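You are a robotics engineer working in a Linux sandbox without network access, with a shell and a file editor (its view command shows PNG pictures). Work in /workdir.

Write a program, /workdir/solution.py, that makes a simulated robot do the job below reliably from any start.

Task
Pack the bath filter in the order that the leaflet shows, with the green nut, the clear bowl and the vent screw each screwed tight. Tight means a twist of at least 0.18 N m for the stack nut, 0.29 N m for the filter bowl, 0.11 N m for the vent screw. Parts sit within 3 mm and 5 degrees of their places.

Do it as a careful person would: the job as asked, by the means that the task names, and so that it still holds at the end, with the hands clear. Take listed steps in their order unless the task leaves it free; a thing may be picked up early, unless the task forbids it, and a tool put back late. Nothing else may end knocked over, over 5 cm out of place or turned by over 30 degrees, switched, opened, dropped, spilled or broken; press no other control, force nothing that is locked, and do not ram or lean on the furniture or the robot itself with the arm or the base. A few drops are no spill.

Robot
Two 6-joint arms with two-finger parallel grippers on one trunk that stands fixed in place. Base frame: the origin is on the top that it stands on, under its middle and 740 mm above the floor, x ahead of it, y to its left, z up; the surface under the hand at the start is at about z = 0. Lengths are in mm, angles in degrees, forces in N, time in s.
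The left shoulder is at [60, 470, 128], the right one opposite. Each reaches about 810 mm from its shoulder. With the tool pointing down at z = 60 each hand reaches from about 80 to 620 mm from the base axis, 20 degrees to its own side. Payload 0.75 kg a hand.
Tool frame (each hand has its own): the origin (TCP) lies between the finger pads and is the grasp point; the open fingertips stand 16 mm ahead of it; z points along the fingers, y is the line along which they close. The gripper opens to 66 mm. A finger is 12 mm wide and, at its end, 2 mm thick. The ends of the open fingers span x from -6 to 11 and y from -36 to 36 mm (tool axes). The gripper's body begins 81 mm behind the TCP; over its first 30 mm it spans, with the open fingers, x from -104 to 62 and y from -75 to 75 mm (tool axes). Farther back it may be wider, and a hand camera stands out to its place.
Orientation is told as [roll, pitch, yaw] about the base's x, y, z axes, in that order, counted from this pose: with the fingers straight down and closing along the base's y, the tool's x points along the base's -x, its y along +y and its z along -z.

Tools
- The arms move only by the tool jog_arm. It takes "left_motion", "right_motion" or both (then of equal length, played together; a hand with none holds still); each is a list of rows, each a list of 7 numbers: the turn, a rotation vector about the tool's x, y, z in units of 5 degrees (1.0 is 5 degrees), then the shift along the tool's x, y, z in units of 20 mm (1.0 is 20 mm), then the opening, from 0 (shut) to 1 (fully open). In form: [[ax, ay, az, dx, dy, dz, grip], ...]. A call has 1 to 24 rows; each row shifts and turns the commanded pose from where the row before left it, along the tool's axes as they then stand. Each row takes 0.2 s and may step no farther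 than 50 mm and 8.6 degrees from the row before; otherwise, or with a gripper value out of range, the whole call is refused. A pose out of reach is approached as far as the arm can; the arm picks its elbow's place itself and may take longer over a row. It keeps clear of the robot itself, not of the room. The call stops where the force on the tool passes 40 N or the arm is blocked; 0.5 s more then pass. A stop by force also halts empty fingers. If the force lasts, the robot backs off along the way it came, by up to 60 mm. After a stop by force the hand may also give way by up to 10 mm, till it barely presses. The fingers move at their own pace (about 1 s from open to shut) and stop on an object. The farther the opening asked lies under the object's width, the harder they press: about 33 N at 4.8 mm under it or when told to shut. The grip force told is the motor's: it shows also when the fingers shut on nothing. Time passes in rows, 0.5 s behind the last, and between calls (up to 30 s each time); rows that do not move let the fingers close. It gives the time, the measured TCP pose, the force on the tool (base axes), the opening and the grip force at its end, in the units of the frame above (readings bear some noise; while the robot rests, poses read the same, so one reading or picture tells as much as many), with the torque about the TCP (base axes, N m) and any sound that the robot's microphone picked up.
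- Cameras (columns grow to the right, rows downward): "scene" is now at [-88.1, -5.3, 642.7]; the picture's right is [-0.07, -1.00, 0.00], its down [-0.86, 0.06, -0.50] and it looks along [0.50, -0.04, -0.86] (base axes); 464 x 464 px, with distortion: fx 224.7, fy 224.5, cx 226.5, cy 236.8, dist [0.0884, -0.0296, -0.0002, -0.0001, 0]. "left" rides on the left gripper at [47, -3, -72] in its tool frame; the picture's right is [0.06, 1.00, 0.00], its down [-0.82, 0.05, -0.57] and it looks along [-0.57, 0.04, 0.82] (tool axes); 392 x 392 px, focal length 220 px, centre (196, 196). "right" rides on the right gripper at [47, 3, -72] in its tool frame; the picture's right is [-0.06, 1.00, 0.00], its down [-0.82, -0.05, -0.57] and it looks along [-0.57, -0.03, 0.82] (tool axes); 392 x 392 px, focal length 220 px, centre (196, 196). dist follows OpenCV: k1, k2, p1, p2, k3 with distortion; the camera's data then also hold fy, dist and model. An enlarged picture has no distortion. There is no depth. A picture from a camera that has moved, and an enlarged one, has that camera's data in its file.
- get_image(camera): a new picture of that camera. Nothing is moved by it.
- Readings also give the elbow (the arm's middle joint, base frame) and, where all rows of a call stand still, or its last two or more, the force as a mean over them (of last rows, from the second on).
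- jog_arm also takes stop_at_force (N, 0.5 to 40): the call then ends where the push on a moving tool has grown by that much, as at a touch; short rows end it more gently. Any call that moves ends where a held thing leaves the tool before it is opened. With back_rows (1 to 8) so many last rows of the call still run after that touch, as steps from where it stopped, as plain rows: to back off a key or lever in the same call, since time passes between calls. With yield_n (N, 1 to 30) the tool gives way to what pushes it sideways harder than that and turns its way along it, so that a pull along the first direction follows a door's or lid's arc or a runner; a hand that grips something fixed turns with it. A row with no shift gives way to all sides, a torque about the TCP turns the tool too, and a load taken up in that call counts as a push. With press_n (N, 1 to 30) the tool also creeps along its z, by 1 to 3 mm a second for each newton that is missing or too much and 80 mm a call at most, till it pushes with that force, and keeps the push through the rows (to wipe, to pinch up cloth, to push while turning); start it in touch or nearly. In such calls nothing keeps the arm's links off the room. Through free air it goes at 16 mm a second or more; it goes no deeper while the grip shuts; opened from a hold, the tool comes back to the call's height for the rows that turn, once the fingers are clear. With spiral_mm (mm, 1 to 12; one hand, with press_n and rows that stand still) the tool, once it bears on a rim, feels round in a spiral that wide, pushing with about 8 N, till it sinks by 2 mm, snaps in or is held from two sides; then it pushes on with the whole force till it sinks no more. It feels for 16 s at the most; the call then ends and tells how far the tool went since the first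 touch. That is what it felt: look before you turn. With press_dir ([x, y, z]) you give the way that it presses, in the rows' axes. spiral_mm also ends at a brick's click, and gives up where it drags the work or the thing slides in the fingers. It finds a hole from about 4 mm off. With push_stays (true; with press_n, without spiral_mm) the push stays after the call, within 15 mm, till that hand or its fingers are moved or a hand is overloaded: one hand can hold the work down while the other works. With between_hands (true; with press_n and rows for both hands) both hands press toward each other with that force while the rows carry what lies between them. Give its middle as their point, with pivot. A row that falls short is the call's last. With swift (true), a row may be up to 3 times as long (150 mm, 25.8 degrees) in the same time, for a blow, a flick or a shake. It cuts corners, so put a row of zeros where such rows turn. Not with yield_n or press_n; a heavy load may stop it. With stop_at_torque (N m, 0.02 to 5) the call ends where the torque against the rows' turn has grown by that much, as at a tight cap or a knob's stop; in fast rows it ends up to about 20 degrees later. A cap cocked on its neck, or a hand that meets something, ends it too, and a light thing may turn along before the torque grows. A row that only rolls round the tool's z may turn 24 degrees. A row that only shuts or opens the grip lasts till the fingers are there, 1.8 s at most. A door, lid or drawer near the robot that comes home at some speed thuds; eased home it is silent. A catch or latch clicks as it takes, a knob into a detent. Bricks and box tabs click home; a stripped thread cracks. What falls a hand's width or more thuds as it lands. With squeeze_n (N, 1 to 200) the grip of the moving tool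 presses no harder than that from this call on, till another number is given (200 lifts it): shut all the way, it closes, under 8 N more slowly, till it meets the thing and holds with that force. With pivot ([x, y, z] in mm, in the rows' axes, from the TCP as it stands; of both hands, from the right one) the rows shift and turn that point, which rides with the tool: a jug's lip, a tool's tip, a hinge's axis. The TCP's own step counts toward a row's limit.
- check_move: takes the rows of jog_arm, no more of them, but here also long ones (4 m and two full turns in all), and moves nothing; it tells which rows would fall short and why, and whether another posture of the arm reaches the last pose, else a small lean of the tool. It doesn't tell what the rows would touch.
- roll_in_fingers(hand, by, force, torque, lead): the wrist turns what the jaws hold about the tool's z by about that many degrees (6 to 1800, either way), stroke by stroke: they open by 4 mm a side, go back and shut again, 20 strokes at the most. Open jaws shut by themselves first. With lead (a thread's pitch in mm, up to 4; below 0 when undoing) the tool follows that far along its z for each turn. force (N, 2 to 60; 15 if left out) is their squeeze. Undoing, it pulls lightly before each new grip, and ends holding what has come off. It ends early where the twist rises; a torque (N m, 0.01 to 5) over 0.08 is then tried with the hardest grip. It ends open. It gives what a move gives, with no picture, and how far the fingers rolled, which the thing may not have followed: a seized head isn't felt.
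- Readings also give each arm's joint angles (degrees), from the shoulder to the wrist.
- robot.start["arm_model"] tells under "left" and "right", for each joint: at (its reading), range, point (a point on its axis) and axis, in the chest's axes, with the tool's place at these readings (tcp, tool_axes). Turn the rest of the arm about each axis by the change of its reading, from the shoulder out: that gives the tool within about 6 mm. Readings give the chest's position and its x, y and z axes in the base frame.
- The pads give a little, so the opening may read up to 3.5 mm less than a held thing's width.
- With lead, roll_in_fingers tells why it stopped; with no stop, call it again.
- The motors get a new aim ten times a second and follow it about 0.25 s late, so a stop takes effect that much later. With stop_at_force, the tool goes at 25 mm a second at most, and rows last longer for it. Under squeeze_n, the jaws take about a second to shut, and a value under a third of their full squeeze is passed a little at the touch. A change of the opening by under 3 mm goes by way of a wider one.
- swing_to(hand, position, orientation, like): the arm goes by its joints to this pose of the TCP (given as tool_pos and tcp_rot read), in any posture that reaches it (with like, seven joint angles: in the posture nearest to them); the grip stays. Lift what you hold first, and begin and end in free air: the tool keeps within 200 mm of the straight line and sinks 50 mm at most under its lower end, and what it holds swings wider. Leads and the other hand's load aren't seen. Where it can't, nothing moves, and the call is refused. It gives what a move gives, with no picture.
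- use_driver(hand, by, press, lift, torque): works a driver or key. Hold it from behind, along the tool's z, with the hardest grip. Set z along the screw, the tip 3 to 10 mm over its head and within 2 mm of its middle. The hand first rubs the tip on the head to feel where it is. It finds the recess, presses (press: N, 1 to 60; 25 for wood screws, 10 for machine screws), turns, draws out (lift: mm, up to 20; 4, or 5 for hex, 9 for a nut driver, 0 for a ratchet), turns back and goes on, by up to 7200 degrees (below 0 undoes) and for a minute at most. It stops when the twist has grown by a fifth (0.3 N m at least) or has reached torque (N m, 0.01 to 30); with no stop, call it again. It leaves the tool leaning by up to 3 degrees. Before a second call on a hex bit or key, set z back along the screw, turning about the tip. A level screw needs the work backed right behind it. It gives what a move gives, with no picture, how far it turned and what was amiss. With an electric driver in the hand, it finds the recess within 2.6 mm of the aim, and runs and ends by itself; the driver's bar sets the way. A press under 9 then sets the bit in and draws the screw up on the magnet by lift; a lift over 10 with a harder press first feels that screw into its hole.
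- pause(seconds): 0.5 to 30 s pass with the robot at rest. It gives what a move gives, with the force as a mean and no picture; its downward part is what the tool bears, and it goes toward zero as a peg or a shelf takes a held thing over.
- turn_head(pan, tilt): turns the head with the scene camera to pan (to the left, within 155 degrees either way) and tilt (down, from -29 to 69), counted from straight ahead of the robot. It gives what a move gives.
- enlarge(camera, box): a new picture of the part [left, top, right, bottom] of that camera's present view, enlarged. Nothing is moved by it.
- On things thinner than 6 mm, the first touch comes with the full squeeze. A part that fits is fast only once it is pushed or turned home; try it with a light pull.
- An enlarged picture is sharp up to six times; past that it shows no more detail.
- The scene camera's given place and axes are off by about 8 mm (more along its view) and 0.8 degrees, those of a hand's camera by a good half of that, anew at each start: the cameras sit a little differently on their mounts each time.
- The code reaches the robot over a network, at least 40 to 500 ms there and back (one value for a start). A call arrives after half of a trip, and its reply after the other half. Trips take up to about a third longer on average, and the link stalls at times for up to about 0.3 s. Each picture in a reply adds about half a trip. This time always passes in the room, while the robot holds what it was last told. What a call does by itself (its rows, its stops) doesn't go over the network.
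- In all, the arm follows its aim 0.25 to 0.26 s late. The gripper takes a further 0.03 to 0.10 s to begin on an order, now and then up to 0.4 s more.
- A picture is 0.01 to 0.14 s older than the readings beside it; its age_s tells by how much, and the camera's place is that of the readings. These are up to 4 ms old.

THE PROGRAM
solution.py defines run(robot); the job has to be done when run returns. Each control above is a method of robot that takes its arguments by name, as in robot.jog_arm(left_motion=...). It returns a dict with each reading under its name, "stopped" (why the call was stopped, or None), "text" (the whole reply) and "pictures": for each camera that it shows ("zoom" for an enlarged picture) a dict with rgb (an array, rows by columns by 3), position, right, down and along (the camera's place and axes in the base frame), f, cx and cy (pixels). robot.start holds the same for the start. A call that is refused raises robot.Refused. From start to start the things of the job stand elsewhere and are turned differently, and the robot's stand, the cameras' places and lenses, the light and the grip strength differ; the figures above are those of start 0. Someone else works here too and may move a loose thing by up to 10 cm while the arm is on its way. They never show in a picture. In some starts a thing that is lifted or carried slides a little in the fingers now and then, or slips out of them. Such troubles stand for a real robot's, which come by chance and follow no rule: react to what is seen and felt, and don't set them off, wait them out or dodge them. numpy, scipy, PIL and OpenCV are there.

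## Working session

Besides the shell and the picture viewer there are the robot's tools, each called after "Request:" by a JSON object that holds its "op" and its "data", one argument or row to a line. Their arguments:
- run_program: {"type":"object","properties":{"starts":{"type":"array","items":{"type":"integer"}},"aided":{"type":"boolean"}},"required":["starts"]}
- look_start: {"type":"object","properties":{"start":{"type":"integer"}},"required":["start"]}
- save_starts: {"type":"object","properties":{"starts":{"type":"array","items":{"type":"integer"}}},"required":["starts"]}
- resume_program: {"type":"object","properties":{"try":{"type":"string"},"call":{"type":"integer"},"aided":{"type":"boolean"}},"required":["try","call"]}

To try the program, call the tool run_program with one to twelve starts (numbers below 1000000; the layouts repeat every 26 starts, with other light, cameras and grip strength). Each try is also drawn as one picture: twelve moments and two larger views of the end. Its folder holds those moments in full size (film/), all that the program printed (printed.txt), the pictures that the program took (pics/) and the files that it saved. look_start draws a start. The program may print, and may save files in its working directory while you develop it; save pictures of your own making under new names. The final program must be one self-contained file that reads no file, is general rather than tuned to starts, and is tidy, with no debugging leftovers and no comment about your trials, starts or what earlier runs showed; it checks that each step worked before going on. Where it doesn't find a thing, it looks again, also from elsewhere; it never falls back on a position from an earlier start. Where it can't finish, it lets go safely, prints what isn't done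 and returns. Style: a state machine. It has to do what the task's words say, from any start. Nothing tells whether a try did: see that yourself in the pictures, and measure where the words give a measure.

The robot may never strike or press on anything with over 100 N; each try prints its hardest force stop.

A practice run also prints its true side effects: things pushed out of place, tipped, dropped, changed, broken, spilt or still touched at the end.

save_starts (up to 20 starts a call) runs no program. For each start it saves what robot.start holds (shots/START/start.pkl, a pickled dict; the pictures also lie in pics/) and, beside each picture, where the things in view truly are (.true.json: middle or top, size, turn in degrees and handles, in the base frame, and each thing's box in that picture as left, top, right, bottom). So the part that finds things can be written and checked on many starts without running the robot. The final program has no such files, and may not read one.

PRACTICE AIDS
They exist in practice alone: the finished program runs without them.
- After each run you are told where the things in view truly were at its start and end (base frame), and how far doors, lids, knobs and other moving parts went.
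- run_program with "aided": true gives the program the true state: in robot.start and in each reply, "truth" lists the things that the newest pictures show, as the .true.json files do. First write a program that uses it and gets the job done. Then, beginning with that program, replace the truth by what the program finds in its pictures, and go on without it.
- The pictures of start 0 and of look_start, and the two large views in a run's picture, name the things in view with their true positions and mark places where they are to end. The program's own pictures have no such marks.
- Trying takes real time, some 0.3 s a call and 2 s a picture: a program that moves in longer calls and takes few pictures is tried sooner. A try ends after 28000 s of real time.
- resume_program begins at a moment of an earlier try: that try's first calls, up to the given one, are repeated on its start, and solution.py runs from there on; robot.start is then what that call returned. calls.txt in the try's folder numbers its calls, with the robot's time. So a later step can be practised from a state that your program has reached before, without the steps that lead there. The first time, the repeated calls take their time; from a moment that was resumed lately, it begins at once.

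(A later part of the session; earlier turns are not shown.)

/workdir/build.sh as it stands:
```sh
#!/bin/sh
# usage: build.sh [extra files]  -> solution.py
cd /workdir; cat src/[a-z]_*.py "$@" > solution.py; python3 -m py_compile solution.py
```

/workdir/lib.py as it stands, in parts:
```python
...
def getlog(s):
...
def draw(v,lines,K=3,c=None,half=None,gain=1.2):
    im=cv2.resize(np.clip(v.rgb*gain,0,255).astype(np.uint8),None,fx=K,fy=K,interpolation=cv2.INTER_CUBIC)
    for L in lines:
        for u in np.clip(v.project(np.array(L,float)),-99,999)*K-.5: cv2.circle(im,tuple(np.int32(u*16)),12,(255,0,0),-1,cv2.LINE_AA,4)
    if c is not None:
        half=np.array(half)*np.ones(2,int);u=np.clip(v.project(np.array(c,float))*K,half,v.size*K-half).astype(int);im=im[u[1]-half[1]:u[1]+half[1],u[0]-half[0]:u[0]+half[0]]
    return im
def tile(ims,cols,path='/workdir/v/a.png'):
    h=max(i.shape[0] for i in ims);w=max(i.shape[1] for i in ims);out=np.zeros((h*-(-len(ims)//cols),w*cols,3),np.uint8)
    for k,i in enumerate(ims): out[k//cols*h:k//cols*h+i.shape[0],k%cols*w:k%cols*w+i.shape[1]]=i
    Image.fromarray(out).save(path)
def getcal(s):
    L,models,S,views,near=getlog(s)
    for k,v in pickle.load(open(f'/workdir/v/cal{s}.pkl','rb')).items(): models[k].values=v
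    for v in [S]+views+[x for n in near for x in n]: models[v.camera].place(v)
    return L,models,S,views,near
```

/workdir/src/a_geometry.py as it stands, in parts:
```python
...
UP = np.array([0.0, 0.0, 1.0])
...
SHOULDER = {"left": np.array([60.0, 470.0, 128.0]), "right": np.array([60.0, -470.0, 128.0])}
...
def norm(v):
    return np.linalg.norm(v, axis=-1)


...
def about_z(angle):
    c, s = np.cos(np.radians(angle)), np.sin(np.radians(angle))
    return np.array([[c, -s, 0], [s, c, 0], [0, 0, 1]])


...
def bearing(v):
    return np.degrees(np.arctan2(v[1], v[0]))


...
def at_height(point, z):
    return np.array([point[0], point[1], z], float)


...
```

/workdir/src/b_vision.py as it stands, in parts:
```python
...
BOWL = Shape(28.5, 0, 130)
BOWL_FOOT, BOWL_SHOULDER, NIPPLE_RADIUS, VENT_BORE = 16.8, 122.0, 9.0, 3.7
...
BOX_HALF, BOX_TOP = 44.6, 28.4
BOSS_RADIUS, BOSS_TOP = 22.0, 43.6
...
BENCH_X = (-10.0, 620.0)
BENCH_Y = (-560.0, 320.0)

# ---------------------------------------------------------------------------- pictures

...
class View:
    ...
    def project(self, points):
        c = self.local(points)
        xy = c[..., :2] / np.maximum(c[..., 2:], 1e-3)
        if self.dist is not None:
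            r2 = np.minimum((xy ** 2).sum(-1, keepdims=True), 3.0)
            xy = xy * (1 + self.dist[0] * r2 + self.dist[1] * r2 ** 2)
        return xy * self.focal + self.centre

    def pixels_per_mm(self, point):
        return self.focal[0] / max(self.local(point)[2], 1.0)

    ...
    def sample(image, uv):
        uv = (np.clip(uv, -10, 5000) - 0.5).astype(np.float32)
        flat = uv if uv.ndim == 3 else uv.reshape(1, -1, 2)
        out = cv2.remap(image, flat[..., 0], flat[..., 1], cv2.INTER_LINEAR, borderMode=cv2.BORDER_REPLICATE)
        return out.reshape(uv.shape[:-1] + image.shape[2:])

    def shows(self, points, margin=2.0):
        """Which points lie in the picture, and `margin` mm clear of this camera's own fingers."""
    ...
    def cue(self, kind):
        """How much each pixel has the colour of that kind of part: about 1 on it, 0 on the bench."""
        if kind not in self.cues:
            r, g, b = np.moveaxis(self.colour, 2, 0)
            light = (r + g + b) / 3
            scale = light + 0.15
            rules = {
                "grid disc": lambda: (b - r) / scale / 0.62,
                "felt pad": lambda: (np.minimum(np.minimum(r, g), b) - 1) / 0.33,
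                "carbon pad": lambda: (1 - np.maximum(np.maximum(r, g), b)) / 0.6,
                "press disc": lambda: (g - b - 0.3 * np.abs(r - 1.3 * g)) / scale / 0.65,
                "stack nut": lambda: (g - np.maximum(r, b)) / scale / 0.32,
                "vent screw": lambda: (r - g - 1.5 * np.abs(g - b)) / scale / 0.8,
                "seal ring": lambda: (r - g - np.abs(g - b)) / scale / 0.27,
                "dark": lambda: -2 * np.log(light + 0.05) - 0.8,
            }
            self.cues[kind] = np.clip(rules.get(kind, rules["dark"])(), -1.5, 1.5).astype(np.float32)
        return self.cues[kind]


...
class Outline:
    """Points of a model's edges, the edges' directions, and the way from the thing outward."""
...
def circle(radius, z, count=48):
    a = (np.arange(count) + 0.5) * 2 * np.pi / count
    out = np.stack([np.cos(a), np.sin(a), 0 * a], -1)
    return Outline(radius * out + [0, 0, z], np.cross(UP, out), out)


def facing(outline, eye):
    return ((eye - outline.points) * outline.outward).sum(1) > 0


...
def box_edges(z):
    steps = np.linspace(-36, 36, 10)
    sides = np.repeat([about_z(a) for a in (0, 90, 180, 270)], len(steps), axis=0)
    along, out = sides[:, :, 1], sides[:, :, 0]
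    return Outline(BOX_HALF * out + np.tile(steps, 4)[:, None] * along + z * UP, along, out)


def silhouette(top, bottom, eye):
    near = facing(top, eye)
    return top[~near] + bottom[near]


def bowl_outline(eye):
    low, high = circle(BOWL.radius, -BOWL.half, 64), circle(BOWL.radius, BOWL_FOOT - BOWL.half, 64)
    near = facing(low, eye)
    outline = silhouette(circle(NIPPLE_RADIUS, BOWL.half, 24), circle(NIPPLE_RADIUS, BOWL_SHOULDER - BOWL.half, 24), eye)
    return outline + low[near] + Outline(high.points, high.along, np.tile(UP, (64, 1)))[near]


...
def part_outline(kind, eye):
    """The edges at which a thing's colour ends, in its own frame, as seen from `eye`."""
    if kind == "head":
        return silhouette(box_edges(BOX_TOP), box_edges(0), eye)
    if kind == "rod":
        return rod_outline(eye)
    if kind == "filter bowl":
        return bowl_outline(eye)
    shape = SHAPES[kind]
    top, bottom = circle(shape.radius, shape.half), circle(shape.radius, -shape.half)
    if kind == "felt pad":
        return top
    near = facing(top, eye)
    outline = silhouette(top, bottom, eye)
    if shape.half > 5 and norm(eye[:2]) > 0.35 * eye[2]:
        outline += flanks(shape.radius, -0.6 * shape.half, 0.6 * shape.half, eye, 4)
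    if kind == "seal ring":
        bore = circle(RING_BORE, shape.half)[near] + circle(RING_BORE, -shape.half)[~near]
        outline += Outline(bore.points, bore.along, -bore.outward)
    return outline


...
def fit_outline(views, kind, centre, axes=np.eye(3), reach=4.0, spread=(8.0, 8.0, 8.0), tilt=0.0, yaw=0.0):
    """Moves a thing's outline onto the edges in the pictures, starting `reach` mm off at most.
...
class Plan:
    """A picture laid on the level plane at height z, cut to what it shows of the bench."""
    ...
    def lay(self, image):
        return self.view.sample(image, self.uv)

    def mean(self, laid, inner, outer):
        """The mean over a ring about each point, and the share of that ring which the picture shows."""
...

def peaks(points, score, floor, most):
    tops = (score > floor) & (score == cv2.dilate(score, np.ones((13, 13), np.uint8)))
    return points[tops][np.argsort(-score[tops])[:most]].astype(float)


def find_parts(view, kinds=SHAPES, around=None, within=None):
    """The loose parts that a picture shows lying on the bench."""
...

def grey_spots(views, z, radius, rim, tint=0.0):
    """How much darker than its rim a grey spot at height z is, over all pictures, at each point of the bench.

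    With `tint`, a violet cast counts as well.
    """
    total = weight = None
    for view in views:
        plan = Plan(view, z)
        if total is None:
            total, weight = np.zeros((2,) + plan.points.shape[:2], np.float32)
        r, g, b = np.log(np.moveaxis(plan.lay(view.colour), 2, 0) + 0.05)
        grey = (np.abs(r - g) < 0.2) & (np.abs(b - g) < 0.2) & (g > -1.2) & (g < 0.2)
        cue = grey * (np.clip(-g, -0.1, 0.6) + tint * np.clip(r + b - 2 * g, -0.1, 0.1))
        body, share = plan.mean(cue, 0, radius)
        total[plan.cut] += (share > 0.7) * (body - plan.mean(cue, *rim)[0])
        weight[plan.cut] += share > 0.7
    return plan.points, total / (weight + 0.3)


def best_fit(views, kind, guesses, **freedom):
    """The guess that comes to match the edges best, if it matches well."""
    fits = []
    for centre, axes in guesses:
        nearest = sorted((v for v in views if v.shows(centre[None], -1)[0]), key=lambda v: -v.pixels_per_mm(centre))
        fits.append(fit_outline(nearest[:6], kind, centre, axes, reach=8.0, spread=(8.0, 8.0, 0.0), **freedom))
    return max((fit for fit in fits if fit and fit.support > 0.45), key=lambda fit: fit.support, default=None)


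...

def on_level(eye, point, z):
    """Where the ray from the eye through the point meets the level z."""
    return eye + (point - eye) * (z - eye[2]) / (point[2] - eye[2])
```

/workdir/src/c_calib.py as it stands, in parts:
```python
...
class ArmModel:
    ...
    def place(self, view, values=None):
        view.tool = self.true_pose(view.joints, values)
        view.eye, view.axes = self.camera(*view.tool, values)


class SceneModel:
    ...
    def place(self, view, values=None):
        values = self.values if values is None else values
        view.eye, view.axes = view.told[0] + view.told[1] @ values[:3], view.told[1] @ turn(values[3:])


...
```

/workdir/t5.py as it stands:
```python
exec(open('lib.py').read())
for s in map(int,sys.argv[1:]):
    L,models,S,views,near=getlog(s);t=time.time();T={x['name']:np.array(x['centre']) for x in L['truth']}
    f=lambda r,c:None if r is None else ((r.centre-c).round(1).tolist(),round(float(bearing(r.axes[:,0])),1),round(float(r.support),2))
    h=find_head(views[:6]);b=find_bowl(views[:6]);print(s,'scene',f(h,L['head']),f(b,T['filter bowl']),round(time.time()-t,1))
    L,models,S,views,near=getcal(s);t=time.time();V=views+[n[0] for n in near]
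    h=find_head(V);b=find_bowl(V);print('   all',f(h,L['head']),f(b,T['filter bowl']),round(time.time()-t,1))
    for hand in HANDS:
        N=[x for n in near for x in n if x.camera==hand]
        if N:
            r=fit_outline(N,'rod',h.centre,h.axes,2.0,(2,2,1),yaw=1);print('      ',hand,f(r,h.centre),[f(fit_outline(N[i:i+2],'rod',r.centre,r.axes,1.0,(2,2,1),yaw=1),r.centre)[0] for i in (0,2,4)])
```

View /workdir/v/a.png

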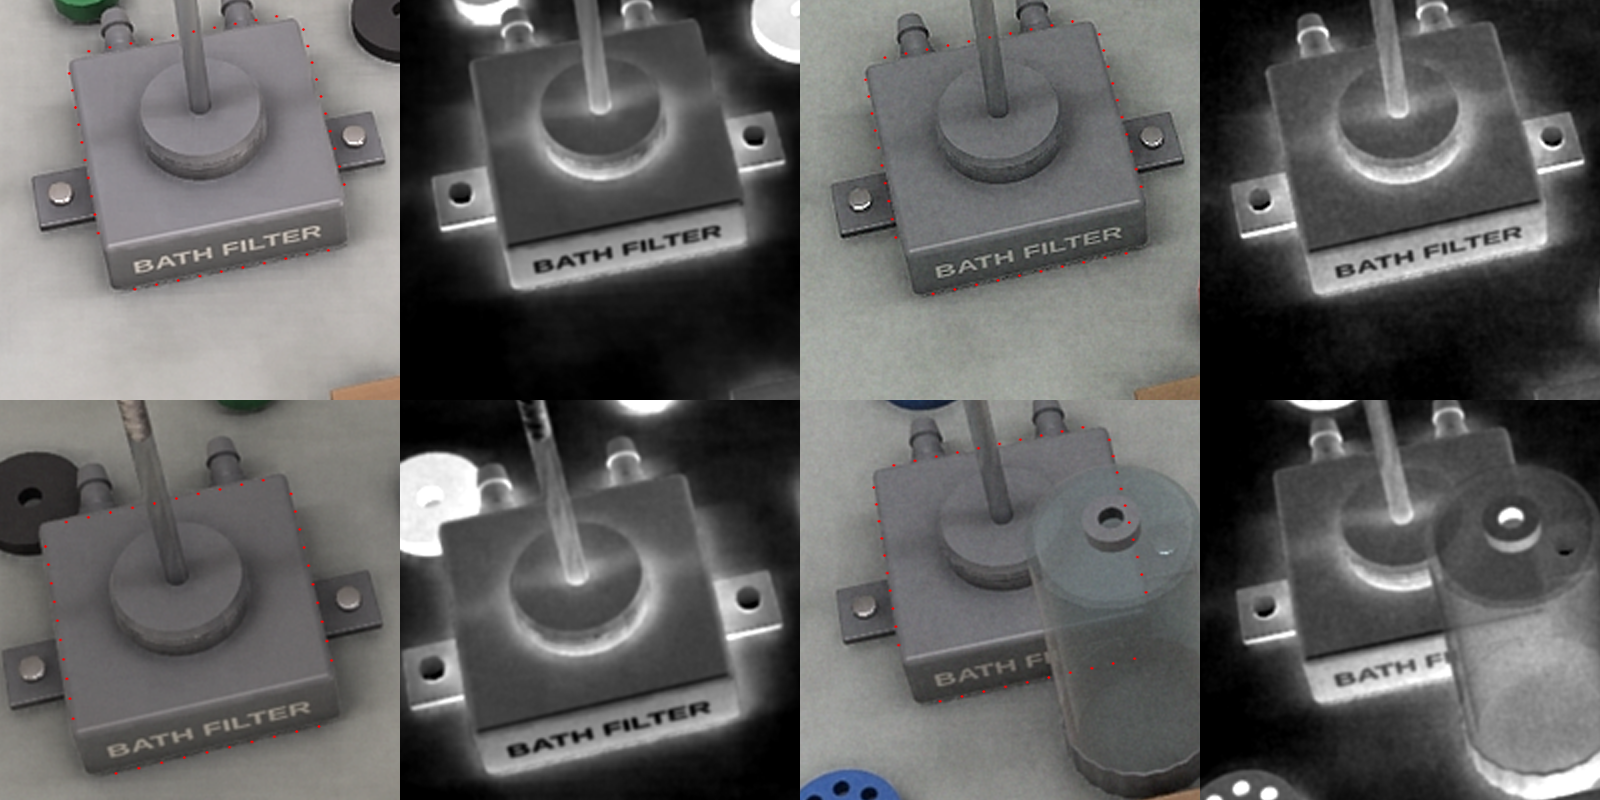

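```bash
cd /workdir; python3 - <<'E'
s=open('src/b_vision.py').read()
s=s.replace('''                "dark": lambda: -2 * np.log(light + 0.05) - 0.8,
''','''                "head": lambda: cv2.GaussianBlur(r + b - 2 * g, (0, 0), 1.0) / scale / 0.12 - 1.5 * np.log(scale) - 0.5,
                "dark": lambda: -2 * np.log(light + 0.05) - 0.8,
''')
s=s.replace('''def bowl_outline(eye):
    low, high = circle(BOWL.radius, -BOWL.half, 64), circle(BOWL.radius, BOWL_FOOT - BOWL.half, 64)
    near = facing(low, eye)
    outline = silhouette(circle(NIPPLE_RADIUS, BOWL.half, 24), circle(NIPPLE_RADIUS, BOWL_SHOULDER - BOWL.half, 24), eye)
    return outline + low[near] + Outline(high.points, high.along, np.tile(UP, (64, 1)))[near]
''','''def brow(top, eye):
    """The upper edge of a shaded wall that faces the eye."""
    return Outline(top.points, top.along, np.tile(UP, (len(top.points), 1)))[facing(top, eye)]


def bowl_outline(eye):
    sole = circle(BOWL.radius, -BOWL.half, 64)
    nipple = silhouette(circle(NIPPLE_RADIUS, BOWL.half, 24), circle(NIPPLE_RADIUS, BOWL_SHOULDER - BOWL.half, 24), eye)
    return nipple + sole[facing(sole, eye)] + brow(circle(BOWL.radius, BOWL_FOOT - BOWL.half, 64), eye)
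''')
s=s.replace("return silhouette(box_edges(BOX_TOP), box_edges(0), eye)","return silhouette(box_edges(BOX_TOP), box_edges(0), eye) + brow(circle(BOSS_RADIUS, BOSS_TOP, 24), eye)")
s=s.replace('''def peaks(points, score, floor, most):
    tops = (score > floor) & (score == cv2.dilate(score, np.ones((13, 13), np.uint8)))
''','''def peaks(points, score, floor, most):
    """The best local maxima that lie off the robot's own feet."""
    tops = (score > floor) & (score == cv2.dilate(score, np.ones((13, 13), np.uint8)))
    for centre, radius in ROBOT_FEET:
        tops &= norm(points[..., :2] - centre) > radius
''')
s=s.replace('''BENCH_Y = (-560.0, 320.0)
''','''BENCH_Y = (-560.0, 320.0)
ROBOT_FEET = ((np.zeros(2), 45.0), (SHOULDER["left"][:2], 100.0), (SHOULDER["right"][:2], 100.0))
''')
s=s.replace("reach=8.0, spread=(8.0, 8.0, 0.0), **freedom","reach=10.0, spread=(8.0, 8.0, 2.0), **freedom").replace("fit.support > 0.45","fit.support > 0.35")
open('src/b_vision.py','w').write(s)
E
./build.sh; (python3 t5.py 0 1 2 3 4 5 > v/o1 2>&1 & python3 t5.py 7 8 9 10 11 12 > v/o2 2>&1; wait; cat v/o1 v/o2)
```

```text
0 scene ([-10.4, -11.2, -4.7], -1.2, 0.56) ([-26.1, -8.9, 0.6], 0.0, 0.76) 0.8
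   all ([7.5, -2.2, -0.0], -0.4, 0.56) ([1.2, -2.8, 0.3], 0.0, 0.74) 3.5
       right ([-0.3, -0.1, 0.7], -0.5, 0.75) [[-0.5, -0.2, 0.7], [-0.2, -0.7, 0.7], [-0.1, 0.1, -0.0]]
       left ([-0.3, -0.2, 0.3], -0.4, 0.67) [[-0.2, 0.6, 0.2], [0.2, -0.2, -0.3], [0.1, -0.1, 0.4]]
1 scene ([-5.7, 6.6, -0.8], 0.6, 0.44) ([-11.4, 8.5, -0.3], 0.0, 0.81) 0.8
   all ([3.1, -0.2, -0.3], 0.3, 0.52) ([-1.5, -0.3, 0.3], 0.0, 0.73) 3.1
       right ([0.5, 0.1, 0.1], 0.3, 0.64) [[-1.8, -0.7, 2.7], [-0.4, -0.9, 0.8], [-0.9, -0.8, 1.5]]
2 scene ([7.7, 0.1, 2.7], -0.3, 0.53) ([3.4, 2.3, 2.9], 0.0, 0.77) 0.8
   all ([8.7, 0.3, -0.2], -0.1, 0.5) ([3.2, 1.0, 0.4], 0.0, 0.77) 3.1
       right ([-0.1, 0.3, 0.4], -0.1, 0.69) [[0.0, -0.0, -0.1], [-0.1, -0.7, 1.2], [-0.3, -0.2, 0.4]]
       left ([-0.1, -0.2, -0.3], 0.0, 0.76) [[0.1, -0.2, -0.2], [0.1, 0.0, 0.0], [0.0, -0.4, -0.7]]
3 scene ([-1.5, -1.8, 7.6], -0.2, 0.47) ([-6.2, -0.9, 7.7], 0.0, 0.73) 0.8
   all ([3.9, 0.9, -0.0], 0.6, 0.42) ([-0.3, 0.6, 0.1], 0.0, 0.74) 3.3
       right ([-0.1, -0.3, 0.7], -0.4, 0.64) [[0.0, -0.1, -0.5], [-0.0, -0.4, 0.9], [0.2, 0.4, -0.7]]
       left ([-0.0, 0.0, 0.3], 0.3, 0.75) [[0.0, -0.3, -0.2], [0.5, -0.3, -0.6], [0.2, -0.4, -0.9]]
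4 scene ([4.8, 7.3, -4.0], 1.3, 0.64) ([2.6, 9.5, -3.1], 0.0, 0.72) 0.8
   all ([9.1, 3.5, -0.4], 0.4, 0.64) ([6.4, 3.0, -1.4], 0.0, 0.77) 3.3
       right ([0.2, -0.0, -0.2], 0.7, 0.75) [[-0.5, -0.3, 0.7], [0.1, 0.0, -0.1], [-0.1, 0.2, -0.1]]
       left ([-0.1, 0.0, -0.0], 0.4, 0.78) [[-0.0, 0.2, 0.1], [-0.3, 0.1, 0.8], [0.1, -0.1, -0.2]]
5 scene None ([-18.8, -2.8, -0.9], 0.0, 0.69) 0.8
   all ([8.0, 4.4, -0.4], 0.8, 0.48) ([5.7, 5.5, 0.1], 0.0, 0.83) 3.1
       right ([0.1, 0.3, 0.3], 0.3, 0.67) [[-0.2, 0.0, -0.1], [-0.2, -0.5, 0.8], [0.6, 0.3, -0.9]]
       left ([-0.2, 0.3, 0.7], 0.9, 0.65) [[-0.0, -0.1, 0.2], [0.3, -0.2, -0.7], [0.3, -0.3, -0.6]]
7 scene ([4.2, -5.4, -3.0], -0.6, 0.56) ([-1.7, -3.9, -3.7], 0.0, 0.8) 0.9
   all ([4.4, -1.6, 0.1], -0.0, 0.63) ([-1.2, -2.0, 0.2], 0.0, 0.81) 3.2
       right ([0.2, -0.1, 0.1], 0.0, 0.81) [[-0.1, -0.0, 0.5], [-0.1, -0.2, 0.1], [-0.1, -0.3, 0.4]]
       left ([-0.2, -0.2, -0.2], -0.1, 0.8) [[-0.0, 0.4, 0.6], [0.1, -0.1, -0.1], [-0.1, 0.2, 0.2]]
8 scene ([12.2, -5.5, 1.3], -0.8, 0.5) ([4.9, -4.1, 4.4], 0.0, 0.7) 0.8
   all None ([3.8, 1.7, -0.1], 0.0, 0.61) 3.5
Traceback (most recent call last):
  File "/workdir/t5.py", line 11, in <module>
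    r=fit_outline(N,'rod',h.centre,h.axes,2.0,(2,2,1),yaw=1);print('      ',hand,f(r,h.centre),[f(fit_outline(N[i:i+2],'rod',r.centre,r.axes,1.0,(2,2,1),yaw=1),r.centre)[0] for i in (0,2,4)])
                          ^^^^^^^^
AttributeError: 'NoneType' object has no attribute 'centre'
```

```bash
cd /workdir; python3 - <<'E'
s=open('src/b_vision.py').read()
a=s.index('def best_fit');b=s.index('def on_level')
s=s[:a]+'''def edge_match(views, kind, centre, axes, within):
    """Tries the outline at every level shift up to `within`; gives the best match and its place."""
    steps = np.arange(-within, within + 1, 2.0)
    shifts = np.stack(np.meshgrid(steps, steps, [0.0]), -1).reshape(-1, 1, 3)
    total, count = 0.0, 10.0
    for view in views:
        outline = part_outline(kind, (view.eye - centre) @ axes)
        points, out = centre + outline.points @ axes.T + shifts, 1.6 * outline.outward @ axes.T
        inner, outer = (view.sample(view.cue(kind), view.project(points + side * out)) for side in (-1, 1))
        shown = view.shows(points)
        total, count = total + (np.clip(inner - outer, -0.2, 0.5) * shown).sum(1), count + shown.sum(1)
    best = np.argmax(total / count)
    return (total / count)[best], centre + shifts[best, 0], axes


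def best_fit(views, kind, spots, within, yaws=(0,)):
    """The thing at that one of the spots where its outline matches best, if it matches well."""
    matches = []
    for spot in spots:
        showing = sorted((v for v in views if v.shows(spot[None], -1)[0]), key=lambda v: -v.pixels_per_mm(spot))[:6]
        matches += [(*edge_match(showing, kind, spot, about_z(yaw), within), showing) for yaw in yaws if showing]
    if not matches:
        return None
    match, centre, axes, showing = max(matches, key=lambda m: m[0])
    fit = fit_outline(showing, kind, centre, axes, spread=(4.0, 4.0, 2.0), yaw=5.0 * (len(yaws) > 1))
    if fit: fit.match = match
    return fit if match > 0.17 else None


def find_head(views):
    spots = peaks(*grey_spots(views, BOX_TOP, 43, (68, 85), tint=4.0), 0.08, 3)
    return best_fit(views, "head", [at_height(spot, 0) for spot in spots], 22, range(-40, 41, 8))


def find_bowl(views):
    points, foot = grey_spots(views, 9.0, 27, (33, 42))
    nipple = grey_spots(views, 127.0, 9, (12, 22))[1]
    spots = peaks(points, np.maximum(foot, 0) * (np.maximum(nipple, 0) + 0.02), 0.003, 10)
    return best_fit(views, "filter bowl", [at_height(spot, BOWL.middle) for spot in spots], 10)


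'''+s[b:]
open('src/b_vision.py','w').write(s)
E
cat > t5.py <<'E'
exec(open('lib.py').read())
for s in map(int,sys.argv[1:]):
    L,models,S,views,near=getlog(s);t=time.time();T={x['name']:np.array(x['centre']) for x in L['truth']}
    f=lambda r,c:None if r is None else ((r.centre-c).round(1).tolist(),round(float(bearing(r.axes[:,0])),1),round(float(r.support),2),round(float(r.match),2))
    h=find_head(views[:6]);b=find_bowl(views[:6]);print(s,'scene',f(h,L['head']),f(b,T['filter bowl']),round(time.time()-t,1),end=' ')
    L,models,S,views,near=getcal(s);t=time.time();V=views+[n[0] for n in near]
    h=find_head(views[:6]);b=find_bowl(V);print('cal',f(h,L['head']),f(b,T['filter bowl']),round(time.time()-t,1))
    # runners-up
    sp=peaks(*grey_spots(views[:6], BOX_TOP, 43, (68, 85), tint=4.0), 0.08, 3);o=[best_fit(views[:6],'head',[at_height(p,0)],22,range(-40,41,8)) for p in sp if norm((p-L['head'])[:2])>50]
    points, foot = grey_spots(views[:6], 9.0, 27, (33, 42));nipple = grey_spots(views[:6], 127.0, 9, (12, 22))[1]
    sp = peaks(points, np.maximum(foot, 0) * (np.maximum(nipple, 0) + 0.02), 0.003, 10);o2=[best_fit(views[:6],'filter bowl',[at_height(p,65)],10) for p in sp if norm((p-T['filter bowl'])[:2])>30]
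    print('    false head',np.array([(x.match,x.support) for x in o if x]).round(2).tolist(),'bowl',np.array([(x.match,x.support) for x in o2 if x]).round(2).tolist())
E
./build.sh; (python3 t5.py 0 1 2 3 4 5 > v/o1 2>&1 & python3 t5.py 7 8 9 10 11 12 > v/o2 2>&1; wait; cat v/o1 v/o2)
```

```text
0 scene ([10.3, 330.5, -0.2], -1.2, 0.45, 0.21) ([-26.4, -8.8, 0.9], 0.0, 0.77, 0.37) 0.9 cal ([30.6, 346.3, -2.5], 0.8, 0.47, 0.24) ([1.2, -2.8, 0.3], 0.0, 0.74, 0.37) 1.9
    false head [[0.24, 0.47]] bowl [[0.17, 0.21], [0.18, 0.21]]
1 scene None ([-11.3, 8.5, -0.3], 0.0, 0.81, 0.4) 1.1 cal None ([-1.1, -0.7, -0.3], 0.0, 0.73, 0.31) 2.1
    false head [] bowl [[0.17, 0.24], [0.17, 0.23]]
2 scene None ([3.4, 2.3, 2.9], 0.0, 0.77, 0.37) 1.1 cal None ([3.2, 1.0, 0.4], 0.0, 0.77, 0.33) 2.8
    false head [] bowl []
3 scene None ([-6.2, -0.9, 7.7], 0.0, 0.72, 0.31) 1.3 cal None ([-0.3, 0.6, 0.2], 0.0, 0.73, 0.32) 2.3
    false head [] bowl [[0.18, 0.36]]
4 scene ([4.8, 7.3, -4.0], 1.3, 0.64, 0.23) ([2.7, 9.5, -3.3], 0.0, 0.72, 0.35) 1.1 cal ([6.5, 3.4, 3.6], 0.5, 0.66, 0.21) ([6.4, 3.0, -1.4], 0.0, 0.77, 0.33) 2.6
    false head [] bowl []
5 scene None ([-18.7, -2.8, -1.2], 0.0, 0.69, 0.37) 1.1 cal None ([5.7, 5.5, 0.1], 0.0, 0.83, 0.39) 2.5
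    false head [] bowl [[0.17, 0.24]]
7 scene ([4.6, -5.4, -3.5], -0.4, 0.62, 0.2) ([-1.7, -3.9, -3.7], 0.0, 0.8, 0.37) 1.1 cal ([2.2, -1.1, 3.7], -0.1, 0.58, 0.21) ([-1.2, -2.0, 0.2], 0.0, 0.82, 0.4) 3.0
    false head [] bowl []
8 scene ([12.2, -5.5, 1.2], -0.8, 0.49, 0.17) ([4.9, -4.1, 4.4], 0.0, 0.7, 0.28) 1.1 cal None ([3.9, 1.7, -0.1], 0.0, 0.61, 0.31) 2.5
    false head [] bowl [[0.17, 0.15]]
9 scene ([0.9, 11.1, -1.0], 0.1, 0.7, 0.23) ([-8.3, 17.4, 1.4], 0.0, 0.76, 0.32) 0.9 cal ([-0.7, 5.5, 4.0], 0.8, 0.71, 0.22) ([-0.8, 8.2, 2.4], 0.0, 0.71, 0.3) 2.5
    false head [] bowl [[0.18, 0.15], [0.18, 0.27]]
10 scene ([-45.5, 338.3, 0.6], -2.6, 0.53, 0.28) ([1.2, -8.7, 3.2], 0.0, 0.72, 0.35) 0.8 cal ([-39.6, 344.7, 1.5], -3.0, 0.51, 0.25) ([4.2, -3.7, 0.3], 0.0, 0.75, 0.35) 2.2
    false head [[0.25, 0.51]] bowl []
11 scene None ([2.4, -20.2, 5.9], 0.0, 0.76, 0.31) 1.2 cal None ([1.7, -3.6, -0.1], 0.0, 0.78, 0.34) 2.5
    false head [] bowl []
12 scene None ([7.6, 3.6, 5.7], 0.0, 0.82, 0.36) 1.0 cal None ([-1.0, 3.9, 0.1], 0.0, 0.76, 0.33) 2.7
    false head [] bowl [[0.17, 0.17]]
```

```bash
cd /workdir; cat > t6.py <<'E'
exec(open('lib.py').read())
ims=[]
for s in (0,1,2,3,5,8,10,11):
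    L,models,S,views,near=getcal(s);V=views[:6];c=L['head']+[4,0,0]
    v=max(V,key=lambda v:-norm(v.project(c)-232))
    r,g,b=np.moveaxis(cv2.GaussianBlur(v.colour,(0,0),1),2,0);l=(r+g+b)/3
    P=v.project(c+[[-33,-33,29],[33,33,29],[-33,33,29],[33,-33,29]]);print(s,v.sample(cv2.blur(v.colour,(5,5)),P).round(2).tolist())
    for im in ((r+b-2*g)/l,(b-g)/l*1.5):
        v.rgb=np.repeat(im[...,None]*1000+60,3,2);ims.append(draw(v,[],1,c,150))
tile(ims,6)
E
python3 t6.py
```

```text
0 [[0.7900000214576721, 0.7799999713897705, 0.8299999833106995], [0.7599999904632568, 0.75, 0.800000011920929], [0.7900000214576721, 0.7799999713897705, 0.8299999833106995], [0.7699999809265137, 0.7599999904632568, 0.800000011920929]]
1 [[0.7200000286102295, 0.7099999785423279, 0.75], [0.7300000190734863, 0.7300000190734863, 0.7699999809265137], [0.75, 0.75, 0.7900000214576721], [0.699999988079071, 0.6899999976158142, 0.7300000190734863]]
2 [[0.75, 0.7400000095367432, 0.7799999713897705], [0.7400000095367432, 0.7400000095367432, 0.7799999713897705], [0.7699999809265137, 0.75, 0.800000011920929], [0.7200000286102295, 0.7099999785423279, 0.7599999904632568]]
3 [[0.7900000214576721, 0.7799999713897705, 0.8299999833106995], [0.75, 0.7400000095367432, 0.800000011920929], [0.7900000214576721, 0.7799999713897705, 0.8299999833106995], [0.7400000095367432, 0.7300000190734863, 0.7699999809265137]]
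5 [[0.7599999904632568, 0.7599999904632568, 0.800000011920929], [0.7200000286102295, 0.7200000286102295, 0.7599999904632568], [0.7699999809265137, 0.7699999809265137, 0.8199999928474426], [0.7099999785423279, 0.7099999785423279, 0.7599999904632568]]
8 [[0.6399999856948853, 0.6800000071525574, 0.7099999785423279], [0.7599999904632568, 0.75, 0.800000011920929], [0.7699999809265137, 0.7599999904632568, 0.800000011920929], [0.7599999904632568, 0.7599999904632568, 0.800000011920929]]
10 [[0.7599999904632568, 0.75, 0.800000011920929], [0.7300000190734863, 0.7300000190734863, 0.7799999713897705], [0.7799999713897705, 0.7699999809265137, 0.8199999928474426], [0.7300000190734863, 0.7200000286102295, 0.7699999809265137]]
11 [[0.75, 0.7400000095367432, 0.7900000214576721], [0.75, 0.75, 0.800000011920929], [0.7799999713897705, 0.7599999904632568, 0.8100000023841858], [0.7200000286102295, 0.7099999785423279, 0.7599999904632568]]
```

View /workdir/v/a.png

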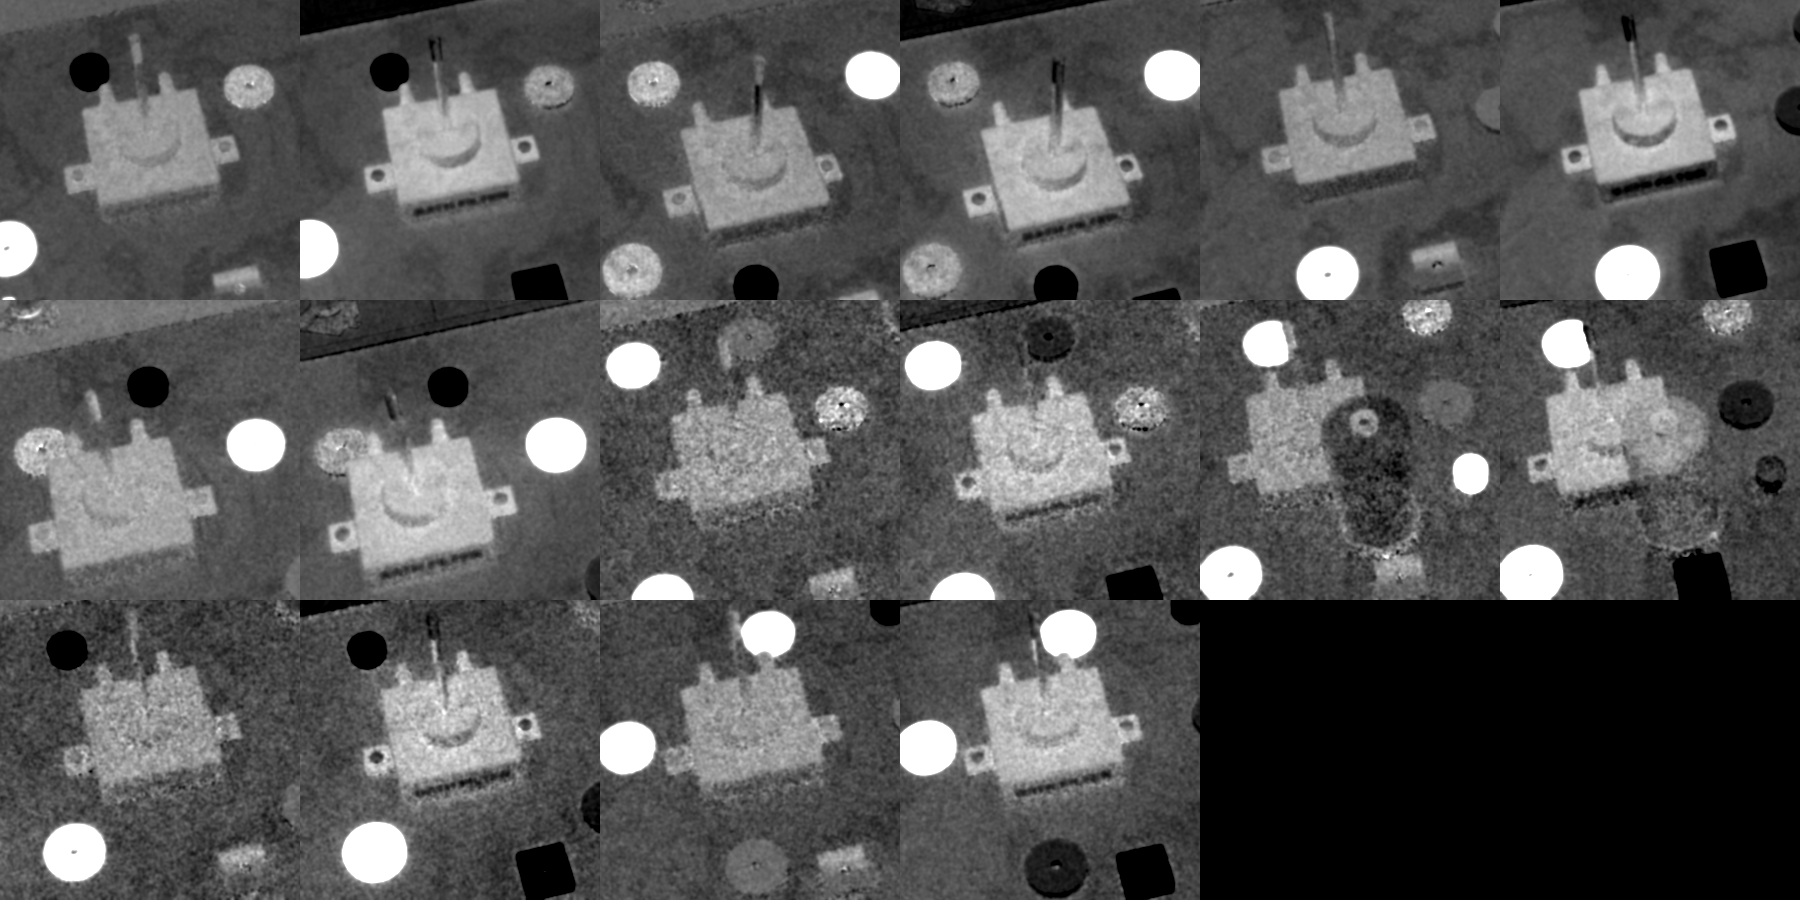

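```bash
cd /workdir; python3 - <<'E'
s=open('src/b_vision.py').read()
s=s.replace('''cv2.GaussianBlur(r + b - 2 * g, (0, 0), 1.0) / scale / 0.12 - 1.5 * np.log(scale) - 0.5''','''cv2.GaussianBlur((b - g) / scale * (np.abs(b - r) < 0.2) * (light > 0.5), (0, 0), 1.0) / 0.055''')
s=s.replace("return silhouette(box_edges(BOX_TOP), box_edges(0), eye) + brow(circle(BOSS_RADIUS, BOSS_TOP, 24), eye)","return box_edges(BOX_TOP)")
a=s.index('def grey_spots');b=s.index('def edge_match')
s=s[:a]+'''def spot_contrast(views, kind, z, radius, rim):
    """How much a spot at height z stands out from its rim in that cue, over all pictures, all over the bench."""
    total = weight = None
    for view in views:
        plan = Plan(view, z)
        if total is None:
            total, weight = np.zeros((2,) + plan.points.shape[:2], np.float32)
        cue = np.clip(plan.lay(view.cue(kind)), -0.7, 1.0)
        body, share = plan.mean(cue, 0, radius)
        total[plan.cut] += (share > 0.7) * (body - np.maximum(plan.mean(cue, *rim)[0], -0.7 if kind == "dark" else 0))
        weight[plan.cut] += share > 0.7
    return plan.points, total / (weight + 0.3)


'''+s[b:]
s=s.replace('grey_spots(views, BOX_TOP, 43, (68, 85), tint=4.0), 0.08, 3)','spot_contrast(views, "head", BOX_TOP, 43, (68, 85)), 0.15, 3)').replace("grey_spots(views, 9.0",'spot_contrast(views, "dark", 9.0').replace("grey_spots(views, 127.0",'spot_contrast(views, "dark", 127.0').replace("(np.maximum(nipple, 0) + 0.02), 0.003, 10)","(np.maximum(nipple, 0) + 0.04), 0.01, 16)").replace("match > 0.17","match > 0.22")
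open('src/b_vision.py','w').write(s)
s=open('t5.py').read()
s=s.replace('grey_spots(views[:6], BOX_TOP, 43, (68, 85), tint=4.0), 0.08','spot_contrast(views[:6], "head", BOX_TOP, 43, (68, 85)), 0.15').replace('grey_spots(views[:6],','spot_contrast(views[:6],"dark",')
open('t5.py','w').write(s)
E
./build.sh; (python3 t5.py 0 1 2 3 4 5 > v/o1 2>&1 & python3 t5.py 7 8 9 10 11 12 > v/o2 2>&1; wait; cat v/o1 v/o2 | grep -v 'head \[\] bowl \[\]')
```

```text
0 scene ([-7.9, -11.3, -7.8], -1.5, 0.58, 0.31) ([-26.4, -8.8, 0.9], 0.0, 0.77, 0.37) 1.2 cal ([8.7, -2.2, -1.6], -0.4, 0.69, 0.36) ([1.2, -2.8, 0.3], 0.0, 0.74, 0.37) 2.2
1 scene ([-2.8, 6.1, -4.9], 0.1, 0.85, 0.38) ([-11.3, 8.5, -0.3], 0.0, 0.81, 0.38) 0.9 cal ([3.9, -0.2, -1.7], 0.3, 0.85, 0.38) ([-1.1, -0.7, -0.3], 0.0, 0.73, 0.31) 2.4
    false head [] bowl [[0.24, 0.49]]
2 scene ([11.3, -0.6, -2.2], -0.0, 0.78, 0.38) ([3.4, 2.3, 2.9], 0.0, 0.77, 0.37) 0.8 cal ([9.3, -0.3, -1.2], 0.2, 0.82, 0.39) ([3.2, 1.0, 0.4], 0.0, 0.77, 0.34) 2.2
3 scene ([-0.3, -2.2, 5.7], -0.3, 0.69, 0.37) ([-6.2, -0.9, 7.7], 0.0, 0.72, 0.31) 0.9 cal ([2.2, 0.4, 2.7], 0.1, 0.69, 0.38) ([-0.3, 0.6, 0.2], 0.0, 0.73, 0.32) 2.6
    false head [] bowl [[0.25, 0.42]]
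4 scene ([2.8, 7.3, -3.1], 1.2, 0.65, 0.38) ([2.7, 9.5, -3.3], 0.0, 0.72, 0.35) 1.1 cal ([4.2, 3.3, 4.7], 0.7, 0.63, 0.37) ([6.5, 3.0, -1.4], 0.0, 0.75, 0.33) 2.3
5 scene ([-10.9, -5.7, -3.9], 0.8, 0.56, 0.31) ([-18.8, -2.8, -1.0], 0.0, 0.69, 0.37) 0.9 cal ([6.9, 4.5, 1.0], 0.4, 0.63, 0.34) ([5.7, 5.5, 0.1], 0.0, 0.83, 0.39) 2.4
7 scene ([4.5, -5.7, -5.2], -0.8, 0.75, 0.33) ([-1.7, -3.9, -3.8], 0.0, 0.8, 0.36) 0.9 cal ([1.6, -1.3, 2.9], -0.8, 0.75, 0.35) ([-1.2, -2.0, 0.2], 0.0, 0.82, 0.4) 2.6
    false head [] bowl [[0.27, 0.44]]
8 scene ([13.3, -5.5, -0.8], -1.0, 0.59, 0.29) ([4.9, -4.1, 4.4], 0.0, 0.7, 0.28) 0.7 cal ([8.3, 1.7, 1.0], 0.0, 0.55, 0.29) ([3.9, 1.7, -0.1], 0.0, 0.61, 0.29) 2.3
    false head [] bowl [[0.25, 0.42]]
9 scene ([-2.8, 11.2, 0.3], -0.0, 0.59, 0.34) ([-8.3, 17.4, 1.4], 0.0, 0.76, 0.32) 0.9 cal ([-4.0, 5.4, 4.6], 0.5, 0.57, 0.32) ([-0.8, 8.2, 2.4], 0.0, 0.71, 0.3) 2.4
10 scene ([7.6, -8.9, 0.0], -0.8, 0.48, 0.31) ([1.2, -8.7, 3.2], 0.0, 0.72, 0.34) 0.7 cal ([10.3, -3.1, -0.5], -0.9, 0.54, 0.31) ([4.2, -3.7, 0.3], 0.0, 0.75, 0.35) 2.3
    false head [] bowl [[0.26, 0.45]]
11 scene ([7.9, -17.4, 5.3], -0.5, 0.54, 0.3) ([2.4, -20.2, 5.9], 0.0, 0.76, 0.31) 0.7 cal ([6.0, -3.1, 1.5], -0.2, 0.62, 0.32) ([1.7, -3.6, -0.1], 0.0, 0.78, 0.36) 2.4
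    false head [] bowl [[0.29, 0.49]]
12 scene ([10.6, 3.1, 5.7], 0.7, 0.63, 0.31) ([7.6, 3.6, 5.7], 0.0, 0.82, 0.34) 1.1 cal ([3.0, 3.0, -0.6], 0.6, 0.67, 0.34) ([-1.0, 3.9, 0.1], 0.0, 0.76, 0.33) 2.5
    false head [] bowl [[0.27, 0.44]]
```

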